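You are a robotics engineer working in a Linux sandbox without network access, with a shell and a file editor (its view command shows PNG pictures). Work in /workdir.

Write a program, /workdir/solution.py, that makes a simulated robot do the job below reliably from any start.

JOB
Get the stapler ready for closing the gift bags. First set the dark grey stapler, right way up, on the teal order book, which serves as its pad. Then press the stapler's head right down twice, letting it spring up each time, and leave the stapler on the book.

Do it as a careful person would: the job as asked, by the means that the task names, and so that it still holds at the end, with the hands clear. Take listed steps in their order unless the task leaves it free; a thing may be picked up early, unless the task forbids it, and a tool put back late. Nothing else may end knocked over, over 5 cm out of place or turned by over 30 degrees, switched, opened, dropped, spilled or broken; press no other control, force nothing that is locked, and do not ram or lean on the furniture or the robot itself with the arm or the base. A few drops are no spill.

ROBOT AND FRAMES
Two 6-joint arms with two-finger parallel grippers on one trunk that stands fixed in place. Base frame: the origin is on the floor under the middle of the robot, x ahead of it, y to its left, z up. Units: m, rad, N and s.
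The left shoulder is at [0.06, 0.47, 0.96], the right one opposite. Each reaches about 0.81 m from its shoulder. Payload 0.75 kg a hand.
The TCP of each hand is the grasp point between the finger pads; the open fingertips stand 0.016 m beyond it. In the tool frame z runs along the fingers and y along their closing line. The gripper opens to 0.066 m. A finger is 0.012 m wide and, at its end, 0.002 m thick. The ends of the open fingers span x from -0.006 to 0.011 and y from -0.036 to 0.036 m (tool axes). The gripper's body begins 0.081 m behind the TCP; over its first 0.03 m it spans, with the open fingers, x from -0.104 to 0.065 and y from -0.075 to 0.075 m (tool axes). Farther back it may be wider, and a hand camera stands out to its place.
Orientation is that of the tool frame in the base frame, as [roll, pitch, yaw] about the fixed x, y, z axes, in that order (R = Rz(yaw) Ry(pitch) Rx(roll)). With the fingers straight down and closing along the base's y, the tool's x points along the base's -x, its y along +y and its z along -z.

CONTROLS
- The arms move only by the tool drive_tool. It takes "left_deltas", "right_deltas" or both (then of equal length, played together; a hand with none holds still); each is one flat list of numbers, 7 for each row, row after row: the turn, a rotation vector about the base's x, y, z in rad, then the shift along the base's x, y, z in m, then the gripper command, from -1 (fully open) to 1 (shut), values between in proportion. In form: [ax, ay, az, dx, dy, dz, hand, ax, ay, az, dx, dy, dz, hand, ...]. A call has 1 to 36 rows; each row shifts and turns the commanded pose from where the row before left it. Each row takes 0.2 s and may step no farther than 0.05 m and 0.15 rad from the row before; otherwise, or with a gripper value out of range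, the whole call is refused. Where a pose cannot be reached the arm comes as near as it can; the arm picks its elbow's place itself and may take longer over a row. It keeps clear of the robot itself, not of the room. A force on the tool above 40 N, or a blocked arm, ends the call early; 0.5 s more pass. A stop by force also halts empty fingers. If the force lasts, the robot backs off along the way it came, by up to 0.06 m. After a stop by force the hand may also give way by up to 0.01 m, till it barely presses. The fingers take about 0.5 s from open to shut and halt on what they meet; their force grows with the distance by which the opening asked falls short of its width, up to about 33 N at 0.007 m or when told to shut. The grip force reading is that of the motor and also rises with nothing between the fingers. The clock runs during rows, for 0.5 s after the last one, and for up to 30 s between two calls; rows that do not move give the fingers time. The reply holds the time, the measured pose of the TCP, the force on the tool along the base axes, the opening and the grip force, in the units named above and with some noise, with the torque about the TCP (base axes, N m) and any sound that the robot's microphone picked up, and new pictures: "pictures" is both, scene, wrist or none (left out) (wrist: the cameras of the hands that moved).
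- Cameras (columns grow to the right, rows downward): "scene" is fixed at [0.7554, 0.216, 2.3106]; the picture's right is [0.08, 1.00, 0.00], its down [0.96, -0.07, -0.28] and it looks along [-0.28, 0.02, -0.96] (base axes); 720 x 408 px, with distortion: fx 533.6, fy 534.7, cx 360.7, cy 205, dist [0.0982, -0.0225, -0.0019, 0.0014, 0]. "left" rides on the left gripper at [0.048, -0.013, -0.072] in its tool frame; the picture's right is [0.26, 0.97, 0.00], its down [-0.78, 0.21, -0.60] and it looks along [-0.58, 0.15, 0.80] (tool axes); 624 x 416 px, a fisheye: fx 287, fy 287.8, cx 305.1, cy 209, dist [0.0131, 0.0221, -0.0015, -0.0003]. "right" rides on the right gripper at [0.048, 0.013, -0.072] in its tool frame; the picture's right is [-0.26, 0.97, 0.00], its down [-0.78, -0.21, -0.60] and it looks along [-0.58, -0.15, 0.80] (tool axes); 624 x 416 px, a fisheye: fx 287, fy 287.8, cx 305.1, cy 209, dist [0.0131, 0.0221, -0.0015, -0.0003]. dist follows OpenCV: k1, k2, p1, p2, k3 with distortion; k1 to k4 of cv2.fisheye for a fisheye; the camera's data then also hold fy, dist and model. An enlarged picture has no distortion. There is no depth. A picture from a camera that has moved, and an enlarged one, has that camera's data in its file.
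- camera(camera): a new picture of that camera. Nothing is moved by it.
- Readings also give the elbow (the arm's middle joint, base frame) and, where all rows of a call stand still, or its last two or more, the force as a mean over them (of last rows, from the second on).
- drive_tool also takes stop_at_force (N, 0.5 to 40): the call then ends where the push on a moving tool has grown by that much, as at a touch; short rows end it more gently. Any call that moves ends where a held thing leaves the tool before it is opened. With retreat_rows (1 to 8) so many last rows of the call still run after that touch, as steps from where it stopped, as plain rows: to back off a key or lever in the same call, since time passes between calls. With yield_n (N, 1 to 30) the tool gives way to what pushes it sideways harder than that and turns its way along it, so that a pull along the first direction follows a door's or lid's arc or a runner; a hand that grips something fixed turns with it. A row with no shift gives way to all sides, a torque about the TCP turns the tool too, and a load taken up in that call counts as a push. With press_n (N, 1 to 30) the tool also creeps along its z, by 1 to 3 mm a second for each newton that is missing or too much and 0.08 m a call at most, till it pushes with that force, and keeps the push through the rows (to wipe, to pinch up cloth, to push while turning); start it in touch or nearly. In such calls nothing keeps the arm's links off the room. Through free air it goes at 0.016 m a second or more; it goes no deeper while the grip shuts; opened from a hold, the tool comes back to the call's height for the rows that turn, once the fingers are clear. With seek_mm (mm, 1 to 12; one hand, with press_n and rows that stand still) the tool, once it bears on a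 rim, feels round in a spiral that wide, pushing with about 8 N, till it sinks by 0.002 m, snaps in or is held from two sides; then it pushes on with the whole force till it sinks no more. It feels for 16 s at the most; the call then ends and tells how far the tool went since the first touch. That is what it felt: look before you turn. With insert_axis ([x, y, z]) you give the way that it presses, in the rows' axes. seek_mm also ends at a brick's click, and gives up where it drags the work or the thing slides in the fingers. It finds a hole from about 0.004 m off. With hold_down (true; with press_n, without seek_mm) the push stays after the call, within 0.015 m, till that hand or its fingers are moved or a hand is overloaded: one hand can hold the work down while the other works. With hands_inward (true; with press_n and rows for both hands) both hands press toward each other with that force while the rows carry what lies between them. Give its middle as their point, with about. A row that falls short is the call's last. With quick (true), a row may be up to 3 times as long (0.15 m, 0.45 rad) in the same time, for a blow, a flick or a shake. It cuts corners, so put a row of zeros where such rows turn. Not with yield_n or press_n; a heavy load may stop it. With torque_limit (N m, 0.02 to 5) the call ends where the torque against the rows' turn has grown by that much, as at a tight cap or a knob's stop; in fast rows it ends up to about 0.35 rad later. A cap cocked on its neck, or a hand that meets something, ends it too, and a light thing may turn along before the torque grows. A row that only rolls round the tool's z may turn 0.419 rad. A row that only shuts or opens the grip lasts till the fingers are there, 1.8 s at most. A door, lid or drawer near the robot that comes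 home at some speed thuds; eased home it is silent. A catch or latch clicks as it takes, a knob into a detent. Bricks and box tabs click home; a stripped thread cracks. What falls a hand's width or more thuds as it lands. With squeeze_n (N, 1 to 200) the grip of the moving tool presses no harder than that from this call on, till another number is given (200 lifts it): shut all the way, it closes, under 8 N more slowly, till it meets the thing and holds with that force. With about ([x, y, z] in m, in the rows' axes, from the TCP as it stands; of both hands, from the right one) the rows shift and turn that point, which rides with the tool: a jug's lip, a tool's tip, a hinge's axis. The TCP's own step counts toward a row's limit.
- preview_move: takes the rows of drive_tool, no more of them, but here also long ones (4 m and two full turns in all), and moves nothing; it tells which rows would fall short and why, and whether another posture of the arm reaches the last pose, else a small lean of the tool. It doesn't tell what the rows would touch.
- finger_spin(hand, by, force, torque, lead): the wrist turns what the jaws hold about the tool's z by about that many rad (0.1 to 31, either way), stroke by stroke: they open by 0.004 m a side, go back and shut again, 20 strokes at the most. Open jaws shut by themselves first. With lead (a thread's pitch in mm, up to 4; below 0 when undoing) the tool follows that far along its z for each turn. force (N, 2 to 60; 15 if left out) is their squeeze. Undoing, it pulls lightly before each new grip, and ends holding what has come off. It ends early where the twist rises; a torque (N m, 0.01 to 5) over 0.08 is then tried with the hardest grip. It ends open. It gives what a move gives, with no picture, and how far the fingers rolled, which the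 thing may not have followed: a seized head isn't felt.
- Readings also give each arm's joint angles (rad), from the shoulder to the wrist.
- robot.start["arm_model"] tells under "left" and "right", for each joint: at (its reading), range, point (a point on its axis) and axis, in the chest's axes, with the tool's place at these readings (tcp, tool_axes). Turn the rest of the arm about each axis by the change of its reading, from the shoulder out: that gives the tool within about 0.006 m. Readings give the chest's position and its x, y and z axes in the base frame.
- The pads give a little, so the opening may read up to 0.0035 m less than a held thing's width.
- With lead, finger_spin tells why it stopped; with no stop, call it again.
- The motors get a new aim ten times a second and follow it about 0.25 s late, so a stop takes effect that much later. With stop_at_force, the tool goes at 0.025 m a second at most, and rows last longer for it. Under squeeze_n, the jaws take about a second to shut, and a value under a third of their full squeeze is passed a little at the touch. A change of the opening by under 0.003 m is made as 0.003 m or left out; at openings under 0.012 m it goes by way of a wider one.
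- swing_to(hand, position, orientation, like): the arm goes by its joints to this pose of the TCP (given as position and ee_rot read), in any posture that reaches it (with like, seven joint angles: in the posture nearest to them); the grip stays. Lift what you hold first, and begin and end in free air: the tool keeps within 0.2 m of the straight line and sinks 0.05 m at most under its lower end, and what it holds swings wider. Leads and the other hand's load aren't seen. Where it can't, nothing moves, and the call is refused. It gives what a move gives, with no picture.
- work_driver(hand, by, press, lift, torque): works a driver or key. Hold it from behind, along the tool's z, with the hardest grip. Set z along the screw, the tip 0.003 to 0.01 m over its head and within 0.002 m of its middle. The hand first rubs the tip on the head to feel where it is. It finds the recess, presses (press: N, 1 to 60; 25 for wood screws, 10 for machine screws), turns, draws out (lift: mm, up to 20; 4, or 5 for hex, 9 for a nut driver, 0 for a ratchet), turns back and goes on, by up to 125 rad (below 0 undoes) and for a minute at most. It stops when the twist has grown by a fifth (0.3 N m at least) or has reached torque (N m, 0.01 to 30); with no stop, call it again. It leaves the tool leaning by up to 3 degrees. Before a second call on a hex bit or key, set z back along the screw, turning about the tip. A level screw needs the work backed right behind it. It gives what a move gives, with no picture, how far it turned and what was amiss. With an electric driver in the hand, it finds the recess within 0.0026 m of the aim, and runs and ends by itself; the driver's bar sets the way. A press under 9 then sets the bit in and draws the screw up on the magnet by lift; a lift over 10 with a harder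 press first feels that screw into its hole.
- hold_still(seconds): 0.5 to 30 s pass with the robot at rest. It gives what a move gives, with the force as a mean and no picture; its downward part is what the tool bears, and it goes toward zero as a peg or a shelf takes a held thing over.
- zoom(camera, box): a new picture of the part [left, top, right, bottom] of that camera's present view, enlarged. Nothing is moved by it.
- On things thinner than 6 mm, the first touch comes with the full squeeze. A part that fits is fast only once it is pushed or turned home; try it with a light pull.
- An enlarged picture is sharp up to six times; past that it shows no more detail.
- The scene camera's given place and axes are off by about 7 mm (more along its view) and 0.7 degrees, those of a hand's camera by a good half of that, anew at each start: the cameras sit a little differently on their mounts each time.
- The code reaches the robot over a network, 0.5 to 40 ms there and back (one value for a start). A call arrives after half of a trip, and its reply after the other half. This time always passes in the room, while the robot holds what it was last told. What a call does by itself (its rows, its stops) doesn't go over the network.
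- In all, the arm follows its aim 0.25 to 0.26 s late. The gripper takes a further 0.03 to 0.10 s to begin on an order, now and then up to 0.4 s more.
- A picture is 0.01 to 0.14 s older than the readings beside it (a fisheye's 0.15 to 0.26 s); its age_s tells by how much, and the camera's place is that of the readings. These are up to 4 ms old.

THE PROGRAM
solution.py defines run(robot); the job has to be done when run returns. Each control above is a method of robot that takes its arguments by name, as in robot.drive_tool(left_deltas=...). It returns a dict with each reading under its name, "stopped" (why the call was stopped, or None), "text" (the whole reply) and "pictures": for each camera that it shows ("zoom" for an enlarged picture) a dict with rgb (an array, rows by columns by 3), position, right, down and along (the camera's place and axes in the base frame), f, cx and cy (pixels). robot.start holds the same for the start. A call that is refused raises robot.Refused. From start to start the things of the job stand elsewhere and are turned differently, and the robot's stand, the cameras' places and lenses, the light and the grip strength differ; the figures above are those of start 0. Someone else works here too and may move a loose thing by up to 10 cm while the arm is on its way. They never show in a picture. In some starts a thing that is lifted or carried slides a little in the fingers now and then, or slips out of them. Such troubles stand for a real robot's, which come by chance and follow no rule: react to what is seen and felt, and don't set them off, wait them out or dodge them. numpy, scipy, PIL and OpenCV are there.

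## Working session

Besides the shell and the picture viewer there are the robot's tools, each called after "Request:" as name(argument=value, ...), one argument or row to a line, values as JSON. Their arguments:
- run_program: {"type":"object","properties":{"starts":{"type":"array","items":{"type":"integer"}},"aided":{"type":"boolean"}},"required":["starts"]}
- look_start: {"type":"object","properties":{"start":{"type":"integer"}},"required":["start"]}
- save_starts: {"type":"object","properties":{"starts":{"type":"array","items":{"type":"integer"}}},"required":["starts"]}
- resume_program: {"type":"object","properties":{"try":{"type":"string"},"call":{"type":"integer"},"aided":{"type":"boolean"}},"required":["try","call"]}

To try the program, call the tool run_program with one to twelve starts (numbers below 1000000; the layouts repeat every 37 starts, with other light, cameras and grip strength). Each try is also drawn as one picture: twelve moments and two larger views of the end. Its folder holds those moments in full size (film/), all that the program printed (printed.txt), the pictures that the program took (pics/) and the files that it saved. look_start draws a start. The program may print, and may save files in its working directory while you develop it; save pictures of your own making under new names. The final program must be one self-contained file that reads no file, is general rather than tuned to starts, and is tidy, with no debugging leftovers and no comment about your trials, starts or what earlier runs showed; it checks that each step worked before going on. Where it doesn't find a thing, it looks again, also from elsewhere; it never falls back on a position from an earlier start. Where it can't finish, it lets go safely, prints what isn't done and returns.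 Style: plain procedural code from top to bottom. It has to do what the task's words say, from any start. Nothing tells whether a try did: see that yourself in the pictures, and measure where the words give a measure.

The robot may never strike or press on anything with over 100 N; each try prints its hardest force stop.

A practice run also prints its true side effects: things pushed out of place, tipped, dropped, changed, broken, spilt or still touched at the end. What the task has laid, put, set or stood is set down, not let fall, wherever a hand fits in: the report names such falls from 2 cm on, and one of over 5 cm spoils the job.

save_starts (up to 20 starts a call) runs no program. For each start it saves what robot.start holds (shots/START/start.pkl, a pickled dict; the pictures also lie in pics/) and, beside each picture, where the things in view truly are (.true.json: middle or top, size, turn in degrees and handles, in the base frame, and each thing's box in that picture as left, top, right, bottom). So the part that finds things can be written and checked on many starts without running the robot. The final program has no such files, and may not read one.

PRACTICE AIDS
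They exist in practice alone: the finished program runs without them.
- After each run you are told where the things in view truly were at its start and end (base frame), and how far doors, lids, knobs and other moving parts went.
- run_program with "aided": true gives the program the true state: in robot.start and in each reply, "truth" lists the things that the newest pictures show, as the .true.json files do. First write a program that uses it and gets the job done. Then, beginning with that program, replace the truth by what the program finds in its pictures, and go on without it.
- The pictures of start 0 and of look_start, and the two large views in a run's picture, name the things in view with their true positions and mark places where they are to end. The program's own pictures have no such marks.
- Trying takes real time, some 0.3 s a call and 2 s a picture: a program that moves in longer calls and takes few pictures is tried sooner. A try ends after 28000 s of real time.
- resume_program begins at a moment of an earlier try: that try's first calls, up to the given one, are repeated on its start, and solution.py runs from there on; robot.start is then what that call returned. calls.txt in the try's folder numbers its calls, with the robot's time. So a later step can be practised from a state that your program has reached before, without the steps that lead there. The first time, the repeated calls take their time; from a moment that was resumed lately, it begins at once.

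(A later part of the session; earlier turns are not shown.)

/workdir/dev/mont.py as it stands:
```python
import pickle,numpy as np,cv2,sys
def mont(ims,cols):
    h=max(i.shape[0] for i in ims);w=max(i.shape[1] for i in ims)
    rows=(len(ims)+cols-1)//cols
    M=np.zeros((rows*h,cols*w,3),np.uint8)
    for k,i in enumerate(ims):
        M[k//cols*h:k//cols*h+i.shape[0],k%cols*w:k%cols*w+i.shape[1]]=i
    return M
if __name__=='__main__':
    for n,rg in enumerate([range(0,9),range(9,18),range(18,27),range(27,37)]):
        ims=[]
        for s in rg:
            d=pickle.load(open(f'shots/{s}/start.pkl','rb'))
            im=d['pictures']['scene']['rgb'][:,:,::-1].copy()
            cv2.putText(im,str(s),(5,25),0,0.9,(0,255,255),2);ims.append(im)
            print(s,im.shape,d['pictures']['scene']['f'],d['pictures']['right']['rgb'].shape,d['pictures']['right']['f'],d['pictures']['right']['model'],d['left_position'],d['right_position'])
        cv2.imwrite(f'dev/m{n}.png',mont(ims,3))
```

Request:
run_program(
  starts=[1,4,6,13,16,17,22,27,31,33],
  aided=true,
)

```text
start 1: the program ran to its end; ended at 23 s after 10 calls; force stops 0; side effects: none; picture: runs/006_start1/film.png
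truly, at the start (base frame, m): dark grey stapler middle [0.447, 0.094, 0.937], turned 116.0 degrees; teal order book middle [0.497, -0.095, 0.924], turned 68.0 degrees; stapler head middle [0.451, 0.096, 0.952], turned to -0.0 degrees (shut 0.0, open 8.0)
truly, at the end (base frame, m): dark grey stapler middle [0.447, 0.094, 0.937], turned 116.0 degrees; teal order book middle [0.497, -0.095, 0.924], turned 68.0 degrees; stapler head middle [0.451, 0.096, 0.952], turned to -0.0 degrees (shut 0.0, open 8.0); toy car middle [0.68, -0.22, 0.951], turned -70.0 degrees; pack of cards middle [0.69, -0.1, 0.929], turned -98.0 degrees; gift card middle [0.8, -0.195, 0.92], turned -93.0 degrees; gift card middle [0.8, -0.05, 0.92], turned -86.0 degrees; top counter unit drawer middle [0.649, -0.05, 0.658], slid to 0.0 (shut 0.0, open 0.455)
truly, parts that move: stapler head turns from 0 (shut) to 8 (open) degrees: -0 at the start, -0 to -0 on the way, -0 at the end; top counter unit drawer slides from 0 (shut) to 455 (open) mm: 0 at the start, 0 to 0 on the way, 0 at the end
 left [1.8 2.2 2.2] [ 0.2 -0.6 -1. ] None
scene right [ 1.6 -1.5  5.4] [-0.2 -0.5  1. ] None
rad left [-4.3  6.   0.9] [-0.  -0.7 -0.7] None
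ax left [-1.7  2.4 -0.1] [-0.3  0.4  0. ] None
 left [0.7 0.6 2. ] [ 0.2 -0.6 -1. ] None
book right [-3.7 -4.6  1.1] [-0.2 -0.6  1.1] None
shut right [-2.6 -3.3  1.2] [ 0.1 -0.3  1.1] None
half right [-2.4 -3.1  1.3] [ 0.1 -0.3  1.1] None

start 4: the program ran to its end; ended at 20 s after 10 calls; force stops 0; side effects: none; picture: runs/006_start4/film.png
truly, at the start (base frame, m): dark grey stapler middle [0.326, 0.177, 0.937], turned -180.0 degrees; teal order book middle [0.375, 0.005, 0.924], turned 90.0 degrees; stapler head middle [0.326, 0.181, 0.952], turned to -0.0 degrees (shut 0.0, open 8.0); wrapping paper sheet middle [0.575, 0.612, 0.921], its own corners [[0.325, 0.914, 0.92], [0.346, 0.294, 0.92], [0.825, 0.31, 0.92], [0.805, 0.93, 0.921]], 100% lying open; pack of cards middle [0.59, 0.0, 0.929], turned -98.0 degrees; coin middle [0.726, 0.17, 0.921], turned -10.0 degrees; coin middle [0.75, 0.21, 0.921], turned -90.0 degrees; wrapping paper sheet middle [0.585, 0.644, 0.921], its own corners [[0.333, 0.945, 0.92], [0.357, 0.326, 0.925], [0.836, 0.344, 0.92], [0.813, 0.963, 0.921]], 100% lying open
truly, at the end (base frame, m): dark grey stapler middle [0.385, 0.175, 0.937], turned -167.0 degrees; teal order book middle [0.375, 0.005, 0.924], turned 90.0 degrees; stapler head middle [0.384, 0.178, 0.952], turned to -0.0 degrees (shut 0.0, open 8.0); toy car middle [0.58, -0.12, 0.951], turned -70.0 degrees; pack of cards middle [0.59, 0.0, 0.929], turned -98.0 degrees; gift card middle [0.7, -0.095, 0.92], turned -93.0 degrees; wrapping paper sheet middle [0.575, 0.612, 0.921], its own corners [[0.325, 0.914, 0.92], [0.346, 0.294, 0.92], [0.825, 0.31, 0.92], [0.805, 0.93, 0.921]], 100% lying open; gift card middle [0.7, 0.05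, 0.92], turned -86.0 degrees; wrapping paper sheet middle [0.585, 0.644, 0.921], its own corners [[0.333, 0.945, 0.92], [0.357, 0.326, 0.925], [0.836, 0.344, 0.92], [0.813, 0.963, 0.921]], 100% lying open; wrapping paper sheet middle [0.556, 0.713, 0.92], its own corners [[0.354, 0.999, 0.92], [0.283, 0.494, 0.923], [0.758, 0.427, 0.92], [0.829, 0.932, 0.92]], 100% lying open; top counter unit drawer middle [0.549, 0.05, 0.658], slid to 0.0 (shut 0.0, open 0.455)
truly, parts that move: stapler head turns from 0 (shut) to 8 (open) degrees: -0 at the start, -0 to -0 on the way, -0 at the end; top counter unit drawer slides from 0 (shut) to 455 (open) mm: 0 at the start, 0 to 0 on the way, 0 at the end
 left [ 2.1 -0.7  1.3] [-0.1 -0.2 -0.3] None
scene right [1.8 0.1 0.5] [-0.1 -0.8  0.1] None
rad left [-1.8  0.9  6.1] [ 0.2  0.6 -0.4] None
ax left [-2.9  2.7  2.1] [-0.2  0.5 -1. ] None
 left [-3.6  0.7  3. ] [-0.4  0.4 -0.5] None
book right [-1.3 -0.2 -2.4] [-0.3 -0.3  0.1] None
shut right [-1.5  0.2 -2.5] [-0.1 -0.3  0.1] None
half right [-1.5  0.3 -2.3] [-0.1 -0.3  0.1] None

start 6: the program ran to its end; ended at 25 s after 10 calls; force stops 0; side effects: none; picture: runs/006_start6/film.png
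truly, at the start (base frame, m): dark grey stapler middle [0.539, 0.069, 0.937], turned 141.0 degrees; teal order book middle [0.49, -0.135, 0.924], turned 3.0 degrees; stapler head middle [0.541, 0.072, 0.952], turned to -0.0 degrees (shut 0.0, open 8.0); pack of cards middle [0.64, -0.15, 0.929], turned -98.0 degrees; toy car middle [0.63, -0.27, 0.951], turned -70.0 degrees
truly, at the end (base frame, m): dark grey stapler middle [0.539, 0.069, 0.937], turned 141.0 degrees; teal order book middle [0.49, -0.135, 0.924], turned 3.0 degrees; stapler head middle [0.541, 0.072, 0.952], turned to -0.0 degrees (shut 0.0, open 8.0); toy car middle [0.63, -0.27, 0.951], turned -70.0 degrees; pack of cards middle [0.64, -0.15, 0.929], turned -98.0 degrees; gift card middle [0.75, -0.245, 0.92], turned -93.0 degrees; gift card middle [0.75, -0.1, 0.92], turned -86.0 degrees; wrapping paper sheet middle [0.606, 0.563, 0.92], its own corners [[0.404, 0.849, 0.92], [0.333, 0.344, 0.923], [0.808, 0.277, 0.92], [0.879, 0.782, 0.92]], 100% lying open; coin middle [0.776, 0.02, 0.921], turned -10.0 degrees; wrapping paper sheet middle [0.625, 0.462, 0.921], its own corners [[0.375, 0.764, 0.92], [0.396, 0.144, 0.92], [0.875, 0.16, 0.92], [0.855, 0.78, 0.921]], 100% lying open; wrapping paper sheet middle [0.635, 0.494, 0.921], its own corners [[0.383, 0.795, 0.92], [0.407, 0.176, 0.925], [0.886, 0.194, 0.92], [0.863, 0.813, 0.921]], 100% lying open; folded wrapping sheet middle [0.623, 0.61, 0.923], its own corners [[0.382, 0.638, 0.922], [0.38, 0.693, 0.921], [0.86, 0.707, 0.922], [0.862, 0.651, 0.922]], 47% lying open
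truly, parts that move: stapler head turns from 0 (shut) to 8 (open) degrees: -0 at the start, -0 to -0 on the way, -0 at the end; top counter unit drawer slides from 0 (shut) to 455 (open) mm: 0 at the start, 0 to 0 on the way, 0 at the end
 left [-0.8  3.   5.5] [ 0.2 -0.1 -0.8] None
scene right [ 0.4 -1.2  0.6] [ 0.1 -0.6  1. ] None
rad left [-3.6  6.1  0.3] [ 0.2 -0.7 -1. ] None
ax left [-27.3   2.6 -14.2] [23.5 -1.6 -2.9] None
 left [-22.8   1.7  -3.6] [22.2 -0.4  6.1] None
book right [-5.5 -3.7 -1.6] [ 0.  -0.7  0.9] None
shut right [-4.5 -2.3 -0.9] [ 0.1 -0.3  1.1] None
half right [-4.1 -2.5 -0.7] [ 0.  -0.3  0.9] None

start 13: the program ran to its end; ended at 23 s after 10 calls; force stops 0; side effects: none; picture: runs/006_start13/film.png
truly, at the start (base frame, m): dark grey stapler middle [0.417, 0.112, 0.937], turned -48.0 degrees; teal order book middle [0.396, -0.052, 0.924], turned 103.0 degrees; stapler head middle [0.414, 0.109, 0.952], turned to -0.0 degrees (shut 0.0, open 8.0); toy car middle [0.58, -0.12, 0.951], turned -70.0 degrees; pack of cards middle [0.59, 0.0, 0.929], turned -98.0 degrees
truly, at the end (base frame, m): dark grey stapler middle [0.417, 0.112, 0.937], turned -48.0 degrees; teal order book middle [0.396, -0.052, 0.924], turned 103.0 degrees; stapler head middle [0.414, 0.109, 0.952], turned to -0.0 degrees (shut 0.0, open 8.0); toy car middle [0.58, -0.12, 0.951], turned -70.0 degrees; pack of cards middle [0.59, 0.0, 0.929], turned -98.0 degrees; gift card middle [0.7, -0.095, 0.92], turned -93.0 degrees; wrapping paper sheet middle [0.575, 0.612, 0.921], its own corners [[0.325, 0.914, 0.92], [0.346, 0.294, 0.92], [0.825, 0.31, 0.92], [0.805, 0.93, 0.921]], 100% lying open; wrapping paper sheet middle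 [0.585, 0.644, 0.921], its own corners [[0.333, 0.945, 0.92], [0.357, 0.326, 0.925], [0.837, 0.344, 0.92], [0.813, 0.963, 0.921]], 100% lying open; wrapping paper sheet middle [0.556, 0.713, 0.92], its own corners [[0.354, 0.999, 0.92], [0.283, 0.494, 0.923], [0.758, 0.427, 0.92], [0.83, 0.932, 0.92]], 100% lying open; gift card middle [0.7, 0.05, 0.92], turned -86.0 degrees; folded wrapping sheet middle [0.573, 0.76, 0.923], its own corners [[0.332, 0.788, 0.922], [0.33, 0.843, 0.921], [0.81, 0.857, 0.922], [0.812, 0.801, 0.922]], 47% lying open; wrapping paper sheet middle [0.609, 0.708, 0.92], its own corners [[0.422, 1.046, 0.923], [0.322, 0.449, 0.92], [0.796, 0.37, 0.92], [0.896, 0.967, 0.92]], 100% lying open
truly, parts that move: stapler head turns from 0 (shut) to 8 (open) degrees: -0 at the start, -0 to -0 on the way, -0 at the end
 left [ 4.7 -0.8 -0.1] [ 0.3 -0.6 -0.8] None
scene right [ 1.  -2.6 -1. ] [ 0.  -0.6  1.1] None
rad left [-6.2  4.9  0.5] [ 0.2 -0.6 -0.7] None
ax left [-3.4  3.1 -1.1] [-0.3  0.6 -0. ] None
 left [ 1.1  2.1 -1. ] [ 0.2 -0.4 -0.6] None
book right [-2.  -5.2  4. ] [-0.1 -1.   1.1] None
shut right [-1.1 -3.4  4.5] [ 0.3 -0.5  1.1] None
half right [-1.  -3.2  4.6] [ 0.3 -0.5  0.9] None

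start 16: the program ran to its end; ended at 21 s after 10 calls; force stops 0; side effects: none; picture: runs/006_start16/film.png
truly, at the start (base frame, m): dark grey stapler middle [0.481, 0.113, 0.937], turned -74.0 degrees; teal order book middle [0.413, -0.13, 0.924], turned 180.0 degrees; stapler head middle [0.477, 0.112, 0.952], turned to -0.0 degrees (shut 0.0, open 8.0); wrapping paper sheet middle [0.606, 0.663, 0.92], its own corners [[0.404, 0.949, 0.92], [0.333, 0.444, 0.923], [0.808, 0.377, 0.92], [0.88, 0.882, 0.92]], 100% lying open; folded wrapping sheet middle [0.623, 0.71, 0.923], its own corners [[0.382, 0.738, 0.922], [0.38, 0.793, 0.921], [0.86, 0.807, 0.922], [0.862, 0.751, 0.922]], 47% lying open; wrapping paper sheet middle [0.635, 0.594, 0.921], its own corners [[0.383, 0.895, 0.92], [0.407, 0.276, 0.925], [0.887, 0.294, 0.92], [0.863, 0.913, 0.921]], 100% lying open; wrapping paper sheet middle [0.659, 0.658, 0.92], its own corners [[0.472, 0.996, 0.923], [0.372, 0.399, 0.92], [0.846, 0.32, 0.92], [0.946, 0.917, 0.92]], 100% lying open; wrapping paper sheet middle [0.625, 0.562, 0.921], its own corners [[0.375, 0.864, 0.92], [0.396, 0.244, 0.92], [0.875, 0.26, 0.92], [0.855, 0.88, 0.921]], 100% lying open; toy car middle [0.63, -0.17, 0.951], turned -70.0 degrees; pack of cards middle [0.64, -0.05, 0.929], turned -98.0 degrees
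truly, at the end (base frame, m): dark grey stapler middle [0.54, 0.133, 0.937], turned -74.0 degrees; teal order book middle [0.413, -0.13, 0.924], turned 180.0 degrees; stapler head middle [0.536, 0.132, 0.952], turned to -0.0 degrees (shut 0.0, open 8.0); toy car middle [0.63, -0.17, 0.951], turned -70.0 degrees; pack of cards middle [0.64, -0.05, 0.929], turned -98.0 degrees; wrapping paper sheet middle [0.625, 0.562, 0.921], its own corners [[0.375, 0.864, 0.92], [0.396, 0.244, 0.92], [0.875, 0.26, 0.92], [0.855, 0.88, 0.921]], 100% lying open; gift card middle [0.75, -0.145, 0.92], turned -93.0 degrees; wrapping paper sheet middle [0.606, 0.663, 0.92], its own corners [[0.404, 0.949, 0.92], [0.333, 0.444, 0.923], [0.808, 0.377, 0.92], [0.88, 0.882, 0.92]], 100% lying open; wrapping paper sheet middle [0.635, 0.594, 0.921], its own corners [[0.383, 0.895, 0.92], [0.407, 0.276, 0.925], [0.887, 0.294, 0.92], [0.863, 0.913, 0.921]], 100% lying open
truly, parts that move: stapler head turns from 0 (shut) to 8 (open) degrees: -0 at the start, -0 to -0 on the way, -0 at the end; top counter unit drawer slides from 0 (shut) to 455 (open) mm: 0 at the start, 0 to 0 on the way, 0 at the end
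 left [2.2 2.8 3.9] [ 0.1 -0.1  0.4] None
scene right [ 1.3 -2.8  0.6] [-0.1 -0.5  0.7] None
rad left [-2.5  4.6  1.7] [ 0.4 -0.3  0.9] None
ax left [ 0.2  1.6 -0.4] [0.2 0.1 1.4] None
 left [ 2.8 -2.7 -0.1] [ 0.2 -1.   0.5] None
book right [-1.9 -4.7  1.8] [-0.2 -0.6  0.8] None
shut right [-2.  -3.6  1.9] [ 0.2 -0.5  0.9] None
half right [-1.7 -3.1  2.1] [ 0.2 -0.3  1. ] None

start 17: the program ran to its end; ended at 24 s after 10 calls; force stops 0; side effects: none; picture: runs/006_start17/film.png
truly, at the start (base frame, m): dark grey stapler middle [0.581, 0.15, 0.937], turned -176.0 degrees; teal order book middle [0.441, -0.022, 0.924], turned -149.0 degrees; stapler head middle [0.581, 0.154, 0.952], turned to -0.0 degrees (shut 0.0, open 8.0); toy car middle [0.63, -0.12, 0.951], turned -70.0 degrees; pack of cards middle [0.64, 0.0, 0.929], turned -98.0 degrees
truly, at the end (base frame, m): dark grey stapler middle [0.581, 0.15, 0.937], turned -176.0 degrees; teal order book middle [0.441, -0.022, 0.924], turned -149.0 degrees; stapler head middle [0.581, 0.154, 0.952], turned to -0.0 degrees (shut 0.0, open 8.0); toy car middle [0.63, -0.12, 0.951], turned -70.0 degrees; pack of cards middle [0.64, 0.0, 0.929], turned -98.0 degrees; gift card middle [0.75, -0.095, 0.92], turned -93.0 degrees; gift card middle [0.75, 0.05, 0.92], turned -86.0 degrees; wrapping paper sheet middle [0.625, 0.612, 0.921], its own corners [[0.375, 0.914, 0.92], [0.396, 0.294, 0.92], [0.875, 0.31, 0.92], [0.855, 0.93, 0.921]], 100% lying open; wrapping paper sheet middle [0.635, 0.644, 0.921], its own corners [[0.383, 0.945, 0.92], [0.407, 0.326, 0.925], [0.887, 0.344, 0.92], [0.863, 0.963, 0.921]], 100% lying open
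truly, parts that move: stapler head turns from 0 (shut) to 8 (open) degrees: -0 at the start, -0 to -0 on the way, -0 at the end; top counter unit drawer slides from 0 (shut) to 455 (open) mm: 0 at the start, 0 to 0 on the way, 0 at the end
 left [2.  3.9 0.5] [ 0.3 -0.5 -0.5] None
scene right [ 1.7 -3.4  4.5] [-0.  -1.   1.4] None
rad left [-4.   3.5 -1.4] [-0.  -0.3 -0.5] None
ax left [-1.8  0.9 -1.1] [-0.1  0.1 -1.5] None
 left [3.3 2.1 2.7] [-0.2 -0.3 -0.7] None
book right [-2.8 -3.9  4.3] [-0.2 -0.3  1.3] None
shut right [-2.9 -3.1  4.4] [ 0.3 -0.2  1. ] None
half right [-2.9 -2.7  4.4] [ 0.3 -0.3  1. ] None

start 22: the program ran to its end; ended at 22 s after 10 calls; force stops 0; side effects: none; picture: runs/006_start22/film.png
truly, at the start (base frame, m): dark grey stapler middle [0.566, 0.121, 0.937], turned -132.0 degrees; teal order book middle [0.415, -0.042, 0.924], turned 83.0 degrees; stapler head middle [0.563, 0.124, 0.952], turned to -0.0 degrees (shut 0.0, open 8.0); toy car middle [0.63, -0.17, 0.951], turned -70.0 degrees; pack of cards middle [0.64, -0.05, 0.929], turned -98.0 degrees
truly, at the end (base frame, m): dark grey stapler middle [0.566, 0.121, 0.937], turned -132.0 degrees; teal order book middle [0.415, -0.042, 0.924], turned 83.0 degrees; stapler head middle [0.563, 0.124, 0.952], turned to -0.0 degrees (shut 0.0, open 8.0); toy car middle [0.63, -0.17, 0.951], turned -70.0 degrees; pack of cards middle [0.64, -0.05, 0.929], turned -98.0 degrees; gift card middle [0.75, -0.145, 0.92], turned -93.0 degrees; wrapping paper sheet middle [0.625, 0.562, 0.921], its own corners [[0.375, 0.864, 0.92], [0.396, 0.244, 0.92], [0.875, 0.26, 0.92], [0.855, 0.88, 0.921]], 100% lying open; gift card middle [0.75, 0.0, 0.92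], turned -86.0 degrees; wrapping paper sheet middle [0.606, 0.663, 0.92], its own corners [[0.404, 0.949, 0.92], [0.333, 0.444, 0.923], [0.808, 0.377, 0.92], [0.879, 0.882, 0.92]], 100% lying open; wrapping paper sheet middle [0.635, 0.594, 0.921], its own corners [[0.383, 0.895, 0.92], [0.407, 0.276, 0.925], [0.886, 0.294, 0.92], [0.863, 0.913, 0.921]], 100% lying open
truly, parts that move: stapler head turns from 0 (shut) to 8 (open) degrees: -0 at the start, -0 to -0 on the way, -0 at the end; top counter unit drawer slides from 0 (shut) to 455 (open) mm: 0 at the start, 0 to 0 on the way, 0 at the end
 left [ 2.2 -0.7  1.9] [ 0.2 -0.2 -0.7] None
scene right [ 2.4 -1.9  4.9] [-0.1 -0.7  1.3] None
rad left [-3.2  5.6 -0.1] [ 0.3 -0.7 -0.6] None
ax left [ -3.5   2.  -14.9] [ 0.  -2.4 -1.1] None
 left [-0.1  2.  -0.9] [-0.1 -1.  -1. ] None
book right [-0.9 -6.3  2.6] [-0.3 -1.   1. ] None
shut right [-0.  -4.5  3. ] [-0.  -0.5  1. ] None
half right [ 0.4 -4.1  2.9] [ 0.  -0.2  1.1] None

start 27: the program ran to its end; ended at 23 s after 10 calls; force stops 0; side effects: none; picture: runs/006_start27/film.png
truly, at the start (base frame, m): dark grey stapler middle [0.487, -0.045, 0.937], turned -161.0 degrees; teal order book middle [0.419, -0.203, 0.924], turned 88.0 degrees; stapler head middle [0.486, -0.041, 0.952], turned to -0.0 degrees (shut 0.0, open 8.0); toy car middle [0.63, -0.27, 0.951], turned -70.0 degrees; pack of cards middle [0.64, -0.15, 0.929], turned -98.0 degrees
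truly, at the end (base frame, m): dark grey stapler middle [0.487, -0.045, 0.937], turned -161.0 degrees; teal order book middle [0.419, -0.203, 0.924], turned 88.0 degrees; stapler head middle [0.486, -0.041, 0.952], turned to -0.0 degrees (shut 0.0, open 8.0); toy car middle [0.63, -0.27, 0.951], turned -70.0 degrees; pack of cards middle [0.64, -0.15, 0.929], turned -98.0 degrees; wrapping paper sheet middle [0.606, 0.563, 0.92], its own corners [[0.404, 0.849, 0.92], [0.333, 0.344, 0.923], [0.808, 0.277, 0.92], [0.879, 0.782, 0.92]], 100% lying open; wrapping paper sheet middle [0.625, 0.462, 0.921], its own corners [[0.375, 0.764, 0.92], [0.396, 0.144, 0.92], [0.875, 0.16, 0.92], [0.855, 0.78, 0.921]], 100% lying open; wrapping paper sheet middle [0.635, 0.494, 0.921], its own corners [[0.383, 0.795, 0.92], [0.407, 0.176, 0.925], [0.886, 0.194, 0.92], [0.863, 0.813, 0.921]], 100% lying open; folded wrapping sheet middle [0.623, 0.61, 0.923], its own corners [[0.382, 0.638, 0.922], [0.38, 0.693, 0.921], [0.86, 0.707, 0.922], [0.862, 0.651, 0.922]], 47% lying open; gift card middle [0.75, -0.245, 0.92], turned -93.0 degrees; wrapping paper sheet middle [0.659, 0.558, 0.92], its own corners [[0.472, 0.896, 0.923], [0.372, 0.299, 0.92], [0.846, 0.22, 0.92], [0.946, 0.817, 0.92]], 100% lying open; gift card middle [0.75, -0.1, 0.92], turned -86.0 degrees
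truly, parts that move: stapler head turns from 0 (shut) to 8 (open) degrees: -0 at the start, -0 to -0 on the way, -0 at the end
 left [0.2 2.1 4.4] [ 0.3 -0.4 -1.1] None
scene right [ 2.6 -0.8  4.3] [-0.2 -0.4  0.7] None
rad left [-0.7  2.8  1.1] [ 0.  -0.6 -0.9] None
ax left [-2.5  2.7  1.4] [-0.1 -0.5 -1.5] None
 left [1.8 1.1 0.8] [ 0.1 -1.1 -1.5] None
book right [-4.2 -2.   1.4] [-0.1 -0.6  0.7] None
shut right [-3.2 -1.1  2.2] [ 0.  -0.3  0.7] None
half right [-3.1 -1.1  2.3] [ 0.  -0.3  0.7] None

start 31: the program ran to its end; ended at 26 s after 10 calls; force stops 0; side effects: none; picture: runs/006_start31/film.png
truly, at the start (base frame, m): dark grey stapler middle [0.431, 0.116, 0.937], turned -40.0 degrees; teal order book middle [0.519, -0.082, 0.924], turned -29.0 degrees; stapler head middle [0.429, 0.113, 0.952], turned to -0.0 degrees (shut 0.0, open 8.0); toy car middle [0.68, -0.12, 0.951], turned -70.0 degrees
truly, at the end (base frame, m): dark grey stapler middle [0.528, 0.121, 0.937], turned -46.0 degrees; teal order book middle [0.519, -0.082, 0.924], turned -29.0 degrees; stapler head middle [0.525, 0.119, 0.952], turned to -0.0 degrees (shut 0.0, open 8.0); toy car middle [0.68, -0.12, 0.951], turned -70.0 degrees; pack of cards middle [0.69, 0.0, 0.929], turned -98.0 degrees; gift card middle [0.8, -0.095, 0.92], turned -93.0 degrees; gift card middle [0.8, 0.05, 0.92], turned -86.0 degrees
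truly, parts that move: stapler head turns from 0 (shut) to 8 (open) degrees: -0 at the start, -0 to -0 on the way, -0 at the end; top counter unit drawer slides from 0 (shut) to 455 (open) mm: 0 at the start, 0 to 0 on the way, 0 at the end
 left [1.2 0.6 0.9] [ 0.1 -0.5 -0.7] None
scene right [ 0.5 -1.3  3.4] [ 0.  -0.9  1.2] None
rad left [-3.4  6.3  0.8] [-0.1 -0.5 -1. ] None
ax left [-2.7  0.7 -0.8] [-0.2  0.5 -1.8] None
 left [ 1.   0.2 -3. ] [-0.3 -1.2 -1.1] None
book right [-3.1 -6.9  2.8] [-0.3 -0.6  1. ] None
shut right [-2.9 -5.2  3.1] [ 0.1 -0.5  1.1] None
half right [-2.7 -5.3  2.6] [ 0.1 -0.5  1. ] None

start 33: the program ran to its end; ended at 22 s after 10 calls; force stops 0; side effects: none; picture: runs/006_start33/film.png
truly, at the start (base frame, m): dark grey stapler middle [0.386, 0.16, 0.937], turned 55.0 degrees; teal order book middle [0.402, -0.009, 0.924], turned -95.0 degrees; stapler head middle [0.389, 0.158, 0.952], turned to -0.0 degrees (shut 0.0, open 8.0); pack of cards middle [0.64, -0.05, 0.929], turned -98.0 degrees; toy car middle [0.63, -0.17, 0.951], turned -70.0 degrees
truly, at the end (base frame, m): dark grey stapler middle [0.386, 0.16, 0.937], turned 55.0 degrees; teal order book middle [0.402, -0.009, 0.924], turned -95.0 degrees; stapler head middle [0.389, 0.158, 0.952], turned to -0.0 degrees (shut 0.0, open 8.0); toy car middle [0.63, -0.17, 0.951], turned -70.0 degrees; pack of cards middle [0.64, -0.05, 0.929], turned -98.0 degrees; wrapping paper sheet middle [0.625, 0.562, 0.921], its own corners [[0.375, 0.864, 0.92], [0.396, 0.244, 0.92], [0.875, 0.26, 0.92], [0.855, 0.88, 0.921]], 100% lying open; gift card middle [0.75, -0.145, 0.92], turned -93.0 degrees; gift card middle [0.75, 0.0, 0.92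], turned -86.0 degrees; wrapping paper sheet middle [0.606, 0.663, 0.92], its own corners [[0.404, 0.949, 0.92], [0.333, 0.444, 0.923], [0.808, 0.377, 0.92], [0.879, 0.882, 0.92]], 100% lying open; wrapping paper sheet middle [0.635, 0.594, 0.921], its own corners [[0.383, 0.895, 0.92], [0.407, 0.276, 0.925], [0.886, 0.294, 0.92], [0.863, 0.913, 0.921]], 100% lying open
truly, parts that move: stapler head turns from 0 (shut) to 8 (open) degrees: -0 at the start, -0 to -0 on the way, -0 at the end
 left [ 0.8  0.9 -1. ] [ 0.1 -0.7 -0.7] None
scene right [ 1.2 -4.4  6.5] [-0.2 -0.3  1.1] None
rad left [-4.2  2.   5. ] [ 0.1  0.1 -0.7] None
ax left [-3.4  2.9 -8.9] [-0.3 -2.1 -0.4] None
 left [-2.8 -2.3  2.1] [-0.2  0.2 -1. ] None
book right [-3.9 -6.2  4.8] [ 0.  -0.5  1.4] None
shut right [-4.1 -4.5  5.5] [ 0.  -0.3  1.4] None
half right [-4.1 -4.4  5.4] [ 0.2 -0.3  1.4] None
```

```bash
cd /workdir; python3 - <<'E'
import pickle,cv2,sys
sys.path.insert(0,'dev')
from mont import mont
L=dict(pickle.load(open('runs/006_start6/log.pkl','rb')))
print([l for l in L['ax']['text'].split('\n') if not l.startswith(('right_','chest'))]); print(L['ax'].keys())
ims=[]
for s in (6,17,31):
    L=dict(pickle.load(open(f'runs/006_start{s}/log.pkl','rb')))
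    im=L['zs']['pictures']['zoom']['rgb']; print(im.shape)
    ims.append(cv2.resize(im,(416*im.shape[1]//im.shape[0],416))[:,:,::-1])
    for t in('rad','ax'): ims.append(L[t]['pictures']['left']['rgb'][:,:,::-1])
cv2.imwrite('dev/v.png',mont(ims,3))
E
```

```text
['time: 12.4', 'left_position: [0.5188, 0.1439, 1.0058]', 'left_ee_rot: [-3.089, 0.272, 1.314]', 'left_contact_force: [-0.6, -0.1, 0.2]', 'left_wrist_torque: [0.3, 0.3, -0.01]', 'left_grip_width: 0.066', 'left_finger_force: 0.0', 'left_joint angles: [0.522, 0.918, 0.0, 0.3, 0.291, 1.888, -1.218]', 'left_elbow: [0.2981, 0.333, 1.095]', 'left hand out of reach, approached as far as the arm can: row 11 (row 11: the arm is stretched; short by 0.006 m and 0.07 rad)', "left joints allow a turn about the tool's z of: [1.745, -4.189]"]
dict_keys(['stopped', 'text', 'time', 'left_position', 'left_ee_rot', 'left_contact_force', 'left_wrist_torque', 'left_grip_width', 'left_finger_force', 'left_joint angles', 'left_elbow', 'left hand out of reach, approached as far as the arm can', 'right_position', 'right_ee_rot', 'right_contact_force', 'right_wrist_torque', 'right_grip_width', 'right_finger_force', 'right_joint angles', 'right_elbow', "left joints allow a turn about the tool's z of", 'chest position', 'chest axes', 'truth', 'pictures'])
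(411, 720, 3)
(411, 720, 3)
(411, 720, 3)
```

View /workdir/dev/v.png

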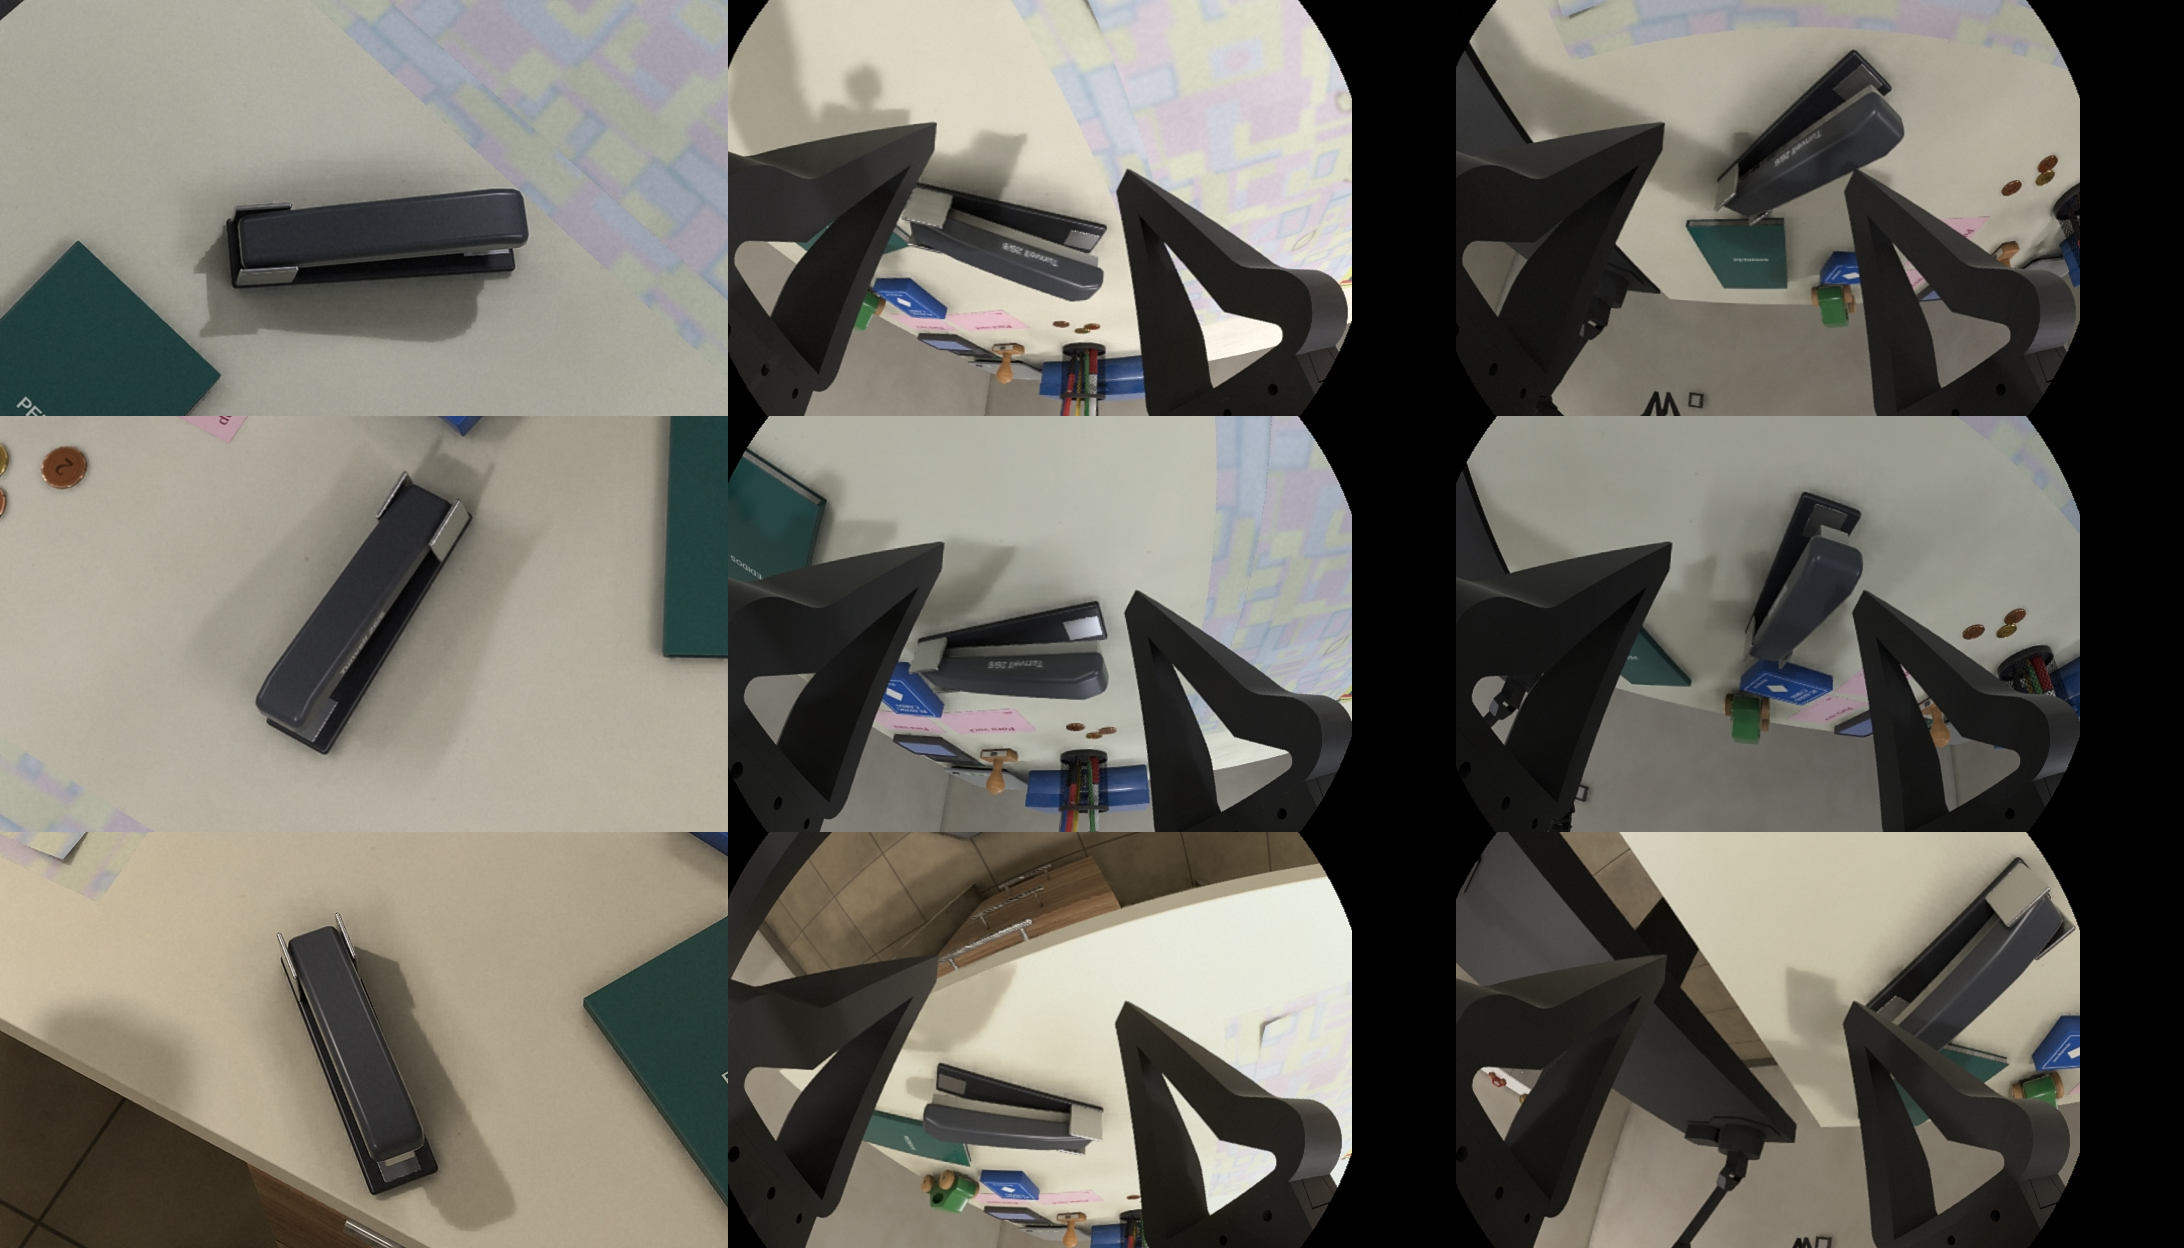

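```bash
cd /workdir; cp solution.py dev/collect1.py; cat > dev/vis.py <<'E'
import numpy as np, cv2
from scipy.spatial import ConvexHull
from scipy.spatial.transform import Rotation
from scipy.optimize import least_squares

def frame(position, rotation=np.eye(3)):
    T=np.eye(4); T[:3,:3]=rotation; T[:3,3]=position; return T
def flat(x,y,z,h): return frame([x,y,z],Rotation.from_euler('z',h).as_matrix())
def apply(T,p): return p@T[:3,:3].T+T[:3,3]
def camera_frame(pic):
    R=Rotation.from_matrix(np.column_stack([pic['right'],pic['down'],pic['along']])).as_matrix()
    return frame(pic['position'],R)
def project(pic,P):
    x,y,z=P[...,0],P[...,1],P[...,2]
    k=pic.get('dist')
    if pic.get('model')=='fisheye':
        r=np.hypot(x,y)+1e-12; a=np.minimum(np.arctan2(r,z),1.7); s=a*(1+k[0]*a**2+k[1]*a**4+k[2]*a**6+k[3]*a**8)/r
        u,v=x*s,y*s
    else:
        z=np.maximum(z,1e-3); u,v=x/z,y/z
        if k is not None:
            r=np.minimum(u*u+v*v,1.0); s=1+k[0]*r+k[1]*r*r+k[4]*r**3
            u,v=u*s+2*k[2]*u*v+k[3]*(r+2*u*u), v*s+k[2]*(r+2*v*v)+2*k[3]*u*v
    return np.stack([pic['cx']+pic['f']*u,pic['cy']+pic.get('fy',pic['f'])*v],-1)
def solid(points):
    points=np.array(points,float); h=ConvexHull(points)
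    E=[(f,g,*[v for v in h.simplices[f] if v in h.simplices[g]]) for f in range(len(h.simplices)) for g in h.neighbors[f] if g>f]
    E=np.array(E)
    return dict(points=points,planes=h.equations,faces=E[:,:2],ends=E[:,2:])
def hits(s,eye,P,grow=0.):
    a=s['planes'][:,:3]@eye+s['planes'][:,3]-grow
    b=(P-eye)@s['planes'][:,:3].T
    t=-a/np.where(np.abs(b)<1e-12,1e-12,b)
    return np.where(b<0,t,0).max(-1)<np.where(b>=0,t,np.inf).min(-1)
def outline(s,eye,step=0.002):
    front=s['planes'][:,:3]@eye+s['planes'][:,3]>0
    E=s['ends'][front[s['faces'][:,0]]!=front[s['faces'][:,1]]]
    A,B=s['points'][E[:,0]],s['points'][E[:,1]]
    n=np.maximum(1,np.round(np.linalg.norm(B-A,axis=1)/step)).astype(int)
    i=np.repeat(np.arange(len(n)),n); t=np.concatenate([(np.arange(k)+.5)/k for k in n])
    X=A[i]+(B-A)[i]*t[:,None]; e=(B-A)[i]
    sg=np.sign(np.sum(np.cross(X-eye,e)*(X-s['points'].mean(0)),1))
    return X,e*sg[:,None],E[i],t,sg
def unit(v): return v/np.linalg.norm(v,axis=-1,keepdims=True)
def sample(img,px,fill=np.nan):
    return cv2.remap(img,px[...,0].astype(np.float32),px[...,1].astype(np.float32),cv2.INTER_LINEAR,borderMode=cv2.BORDER_CONSTANT,borderValue=fill)
def colours(pic):
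    rgb=cv2.GaussianBlur(pic['rgb'].astype(np.float32),(0,0),0.7)
    low=rgb.min(2); a,b=np.percentile(low,[80,95])
    rgb/=np.median(rgb[(low>=a)&(low<=b)],0)
    r,g,b=np.moveaxis(rgb,2,0)
    return rgb.mean(2),np.minimum(g,1.15*b)-r
def find_edges(pic,img,T,X,e,reach):
    P=apply(T,X); n=unit(np.cross(P,e@T[:3,:3].T))
    s=np.arange(-reach-2,reach+2.01,0.5)
    rays=unit(P)[:,None]+n[:,None]*s[:,None]/pic['f']
    v=sample(img,project(pic,rays))
    g=np.nan_to_num(v[:,6:]-v[:,:-6]); s=s[3:-3]
    k=np.argmax(g[:,1:-1]*np.exp(-.5*(s[1:-1]/reach)**2),1)+1; i=np.arange(len(k))
    a,b,c=g[i,k-1],g[i,k],g[i,k+1]
    at=s[k]+0.25*np.clip((a-c)/np.minimum(a-2*b+c,-1e-6),-2,2)
    return unit(unit(P)+n*at[:,None]/pic['f']),b,np.isfinite(v[:,v.shape[1]//2-5:v.shape[1]//2+6]).all(1),at
def miss(T,X,e,rays): return np.sum(unit(np.cross(apply(T,X),e@T[:3,:3].T))*rays,1)
E
cat > dev/shape.py <<'E'
import sys,pickle,glob,numpy as np,cv2
sys.path.insert(0,'dev')
from vis import *
from mont import mont
P0=dict(bx0=-75,bx1=75,bw=19,bh=8,bev=1.5,hw=15,r=5,
 x0=-70,t0=31,l0=20,x1=-35,t1=42,x2=45,t2=54,x3=63,t3=53,x4=70,t4=47,l4=37,wn=12)
names=list(P0)
def parts(v):
    p=dict(zip(names,np.array(v)/1000))
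    base=[(x+s*dx,y*(p['bw']-dy),z) for x,s in((p['bx0'],1),(p['bx1'],-1)) for y in(-1,1) for dx,dy,z in((0,.002,0),(.002,0,0),(0,.002,p['bh']-p['bev']),(.002,0,p['bh']-p['bev']),(.003,.003,p['bh']))]
    head=[]
    for i in range(5):
        x,t=p[f'x{i}'],p[f't{i}']; w=p['hw'] if i<4 else p['wn']
        low=p['l0']+(x-p['x0'])/(p['x4']-p['x0'])*(p['l4']-p['l0'])
        for y in(-1,1): head+=[(x,y*w,low),(x,y*w,t-p['r']),(x,y*(w-.3*p['r']),t-.3*p['r']),(x,y*(w-p['r']),t)]
    return np.array(base),np.array(head)
CH=solid([(x,y,z) for x in(-.074,-.041) for y in(-.019,.019) for z in(.006,.036)])
MG=solid([(x,y,z+(x+.06)*.14) for x in(-.06,.067) for y in(-.012,.012) for z in(.010,.022)])
def fmask(pic,h):
    m=np.zeros(pic['rgb'].shape[:2],np.uint8)
    if h:
        for poly in([(0,150),(235,110),(235,165),(130,416),(0,416)],[(380,160),(410,160),(624,270),(624,416),(410,416)]):
            cv2.fillPoly(m,[np.array(poly)],1)
        yy,xx=np.mgrid[:416,:624]; m[np.hypot(xx-312,yy-208)>315]=1
    return m>0
data=[]
for d in sorted(glob.glob('runs/006_*')):
    L=dict(pickle.load(open(d+'/log.pkl','rb')))
    for tag,c in(('zs','zoom'),('rad','left'),('ax','left')):
        if d[-7:] in('start31','start16','_start4') and tag=='ax': continue
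        pic=L[tag]['pictures'][c]; st=[t for t in L[tag]['truth'] if t['name']=='dark grey stapler'][0]
        W=flat(*st['centre'][:2],.92,np.radians(st['yaw']-90))
        lum,teal=colours(pic); img=np.minimum(lum+2.5*np.maximum(teal,0),0.9); img[fmask(pic,c=='left')]=np.nan
        data.append(dict(pic=pic,W=W,C=np.linalg.inv(camera_frame(pic)),img=img,x=np.zeros(6),name=d[9:]+tag,scene=c=='zoom'))
def TT(D,x): return D['C']@D['W']@frame(x[:3],Rotation.from_rotvec(x[3:]).as_matrix())
def measure(D,S,reach):
    T=TT(D,D['x']); eye=np.linalg.inv(T)[:3,3]; out=[]
    for i,s in enumerate(S):
        X,e,E,t,sg=outline(s,eye)
        ok=~(hits(S[1-i],eye,X,.001)|hits(CH,eye,X)|hits(MG,eye,X))
        rays,g,vis,at=find_edges(D['pic'],D['img'],T,X,e,reach)
        ok&=vis&(g>.08); out.append((X[ok],e[ok],E[ok],t[ok],sg[ok],rays[ok]))
    return out
def sig(D): return np.array([.03,.03,.002,.005,.005,.05]) if D['scene'] else np.array([.03,.03,.02,.08,.08,.1])
v=np.array(list(P0.values()),float); S=[solid(p) for p in parts(v)]
for D in data:
    best=None; ins=np.array([(x,y,z+.14*(x+.06)*(z>.01)) for x in np.linspace(-.04,.06,12) for y in(-.01,0,.01) for z in(.004,.028)])
    T=TT(D,D['x']);eye=np.linalg.inv(T)[:3,3]
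    O=[]
    for i,s in enumerate(S):
        X,e,*_=outline(s,eye,.005); n=unit(np.cross(X-eye,e)); Q=X+.004*n
        O.append(Q[~(hits(S[0],eye,Q)|hits(S[1],eye,Q))])
    O=np.vstack(O)
    for dx in np.arange(-.04,.04,.002):
        for dy in np.arange(-.04,.04,.002):
            for a in((0,) if D['scene'] else(-.06,0,.06)):
                x=np.array([dx,dy,0,0,0,a]);T=TT(D,x)
                sc=np.nan_to_num(sample(D['img'],project(D['pic'],apply(T,O))[None]),nan=.5).mean()-np.nan_to_num(sample(D['img'],project(D['pic'],apply(T,ins))[None]),nan=.5).mean()
                if best is None or sc>best[0]: best=(sc,x)
    D['x']=best[1]
    for reach in(14,10,8,6,4):
        M=measure(D,S,reach);X,e,rays=[np.vstack([m[k] for m in M]) for k in(0,1,5)]
        D['x']=least_squares(lambda x:np.r_[miss(TT(D,x),X,e,rays)*D['pic']['f']/(reach/4),x/sig(D)],D['x'],loss='soft_l1',x_scale=sig(D)).x
v0=v.copy()
for it,reach in enumerate((8,6,5,4,3,3)):
    S=[solid(p) for p in parts(v)]; Ms=[measure(D,S,reach) for D in data]
    def res(u):
        pts=parts(u[:len(v)]); r=[(u[:len(v)]-v0)/np.array([.1 if n in('bx0','bx1') else 2 for n in names])]
        for k,(D,M) in enumerate(zip(data,Ms)):
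            x=u[len(v)+6*k:][:6]*sig(D);T=TT(D,x); r.append(x/sig(D))
            for p,(X,e,E,t,sg,rays) in zip(pts,M):
                A,B=p[E[:,0]],p[E[:,1]]
                r.append(miss(T,A+(B-A)*t[:,None],(B-A)*sg[:,None],rays)*D['pic']['f'])
        return np.concatenate(r)
    o=least_squares(res,np.r_[v,np.concatenate([D['x']/sig(D) for D in data])],loss='soft_l1',f_scale=.7,max_nfev=8)
    v=o.x[:len(v)]
    for k,D in enumerate(data): D['x']=o.x[len(v)+6*k:][:6]*sig(D)
    print(np.median(np.abs(o.fun)))
print({n:round(float(x),1) for n,x in zip(names,v)})
S=[solid(p) for p in parts(v)]; ims=[]
for D in data:
    print(D['name'],np.round(D['x'][:3]*1000,1),np.round(np.degrees(D['x'][3:]),1))
    T=TT(D,D['x']);eye=np.linalg.inv(T)[:3,3];im=cv2.resize(D['pic']['rgb'][:,:,::-1],None,fx=2,fy=2);A=[]
    for s,col in zip(S+[CH,MG],((0,0,255),(0,255,0),(255,0,0),(0,255,255))):
        px=project(D['pic'],apply(T,outline(s,eye)[0]))*2+.5;A.append(px)
        for q in px: cv2.circle(im,tuple(np.round(q).astype(int)),1,col,-1)
    A=np.vstack(A);c=(A.min(0)+A.max(0))/2;k=int((A.max(0)-A.min(0)).max()+20)
    ims.append(cv2.resize(cv2.getRectSubPix(im,(k,k),tuple(map(float,c))),(480,480)))
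cv2.imwrite('dev/v.png',mont(ims[:12],4))
pickle.dump((names,v,[(D['name'],D['x']) for D in data]),open('dev/shape.pkl','wb'))
E
time python3 dev/shape.py
```

```text
0.19295455018726032
0.16801044564815137
0.14135477223571025
0.12820852102506783
0.12068036059492898
0.1205254054688192
{'bx0': -75.0, 'bx1': 75.0, 'bw': 18.8, 'bh': 3.3, 'bev': 1.0, 'hw': 14.2, 'r': 4.9, 'x0': -69.9, 't0': 30.7, 'l0': 19.6, 'x1': -34.5, 't1': 38.4, 'x2': 56.1, 't2': 54.1, 'x3': 68.1, 't3': 51.3, 'x4': 72.3, 't4': 47.4, 'l4': 36.5, 'wn': 11.9}
start1zs [ 8.5  2.9 -4.5] [ 0.9 -0.2 -0.7]
start1rad [-0.  -5.2 -4.1] [ 3.  -4.1 -2.4]
start1ax [  2.6 -14.1 -15.5] [-10.8  10.6   3.3]
start13zs [-12.2   3.1  -0.4] [ 0.  -0.2  0.6]
start13rad [-6.4  2.3  1.2] [-1.8  0.4  2.7]
start13ax [-2.6  0.1  1.7] [2.4 1.3 2.5]
start16zs [-9.5 -4.1 -0.6] [-0.1  0.   0.4]
start16rad [10.8  1.6  6.3] [ 0.4  2.5 -3.6]
start17zs [-9.  -4.9 -0.4] [-0.2  0.  -1. ]
start17rad [6.6 4.6 0.2] [ 2.1 -1.1 -0.7]
start17ax [7.7 1.7 0.2] [ 1.5 -1.4 -1.1]
start22zs [-28.   37.7  -0. ] [-0.  -0.  -0.7]
start22rad [ 1.4 -2.2 -0.4] [-2.  -2.1  1. ]
start22ax [ 2.4 -1.1 -0.6] [-2.  -1.6  0.6]
start27zs [-18.3  -1.1   2.5] [ 1.3 -0.1  0.6]
start27rad [0.5 4.5 0.9] [-1.7 -1.1 -3.3]
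start27ax [ 3.2  2.9 -1.1] [-1.7 -2.1 -2.8]
start31zs [-16.   -6.1   0.6] [0.  0.  0.5]
start31rad [18.1 -1.6  9.9] [ 3.2  2.5 -4.8]
start33zs [-2.3 -2.   7.3] [-0.  -0.   0.1]
start33rad [3.1 5.9 3.3] [ 3.1 -0.6 -1.7]
start33ax [3.6 5.4 4.6] [ 2.4 -0.9 -1.7]
start4zs [-20.7  21.9  -0.5] [-0.9  0.1 -0.5]
start4rad [-9.4  6.2 -0.7] [-1.7 -0.4 -5. ]
start6zs [-20.3 -14.   -0.5] [ 0.1 -0.  -0.1]
start6rad [ 5.4  8.6 -3. ] [ 2.7 -2.   1.5]
start6ax [  6.2  21.4 -22.8] [5.8 0.  0.2]
real	0m28.875s
user	0m35.012s
sys	0m0.283s
```

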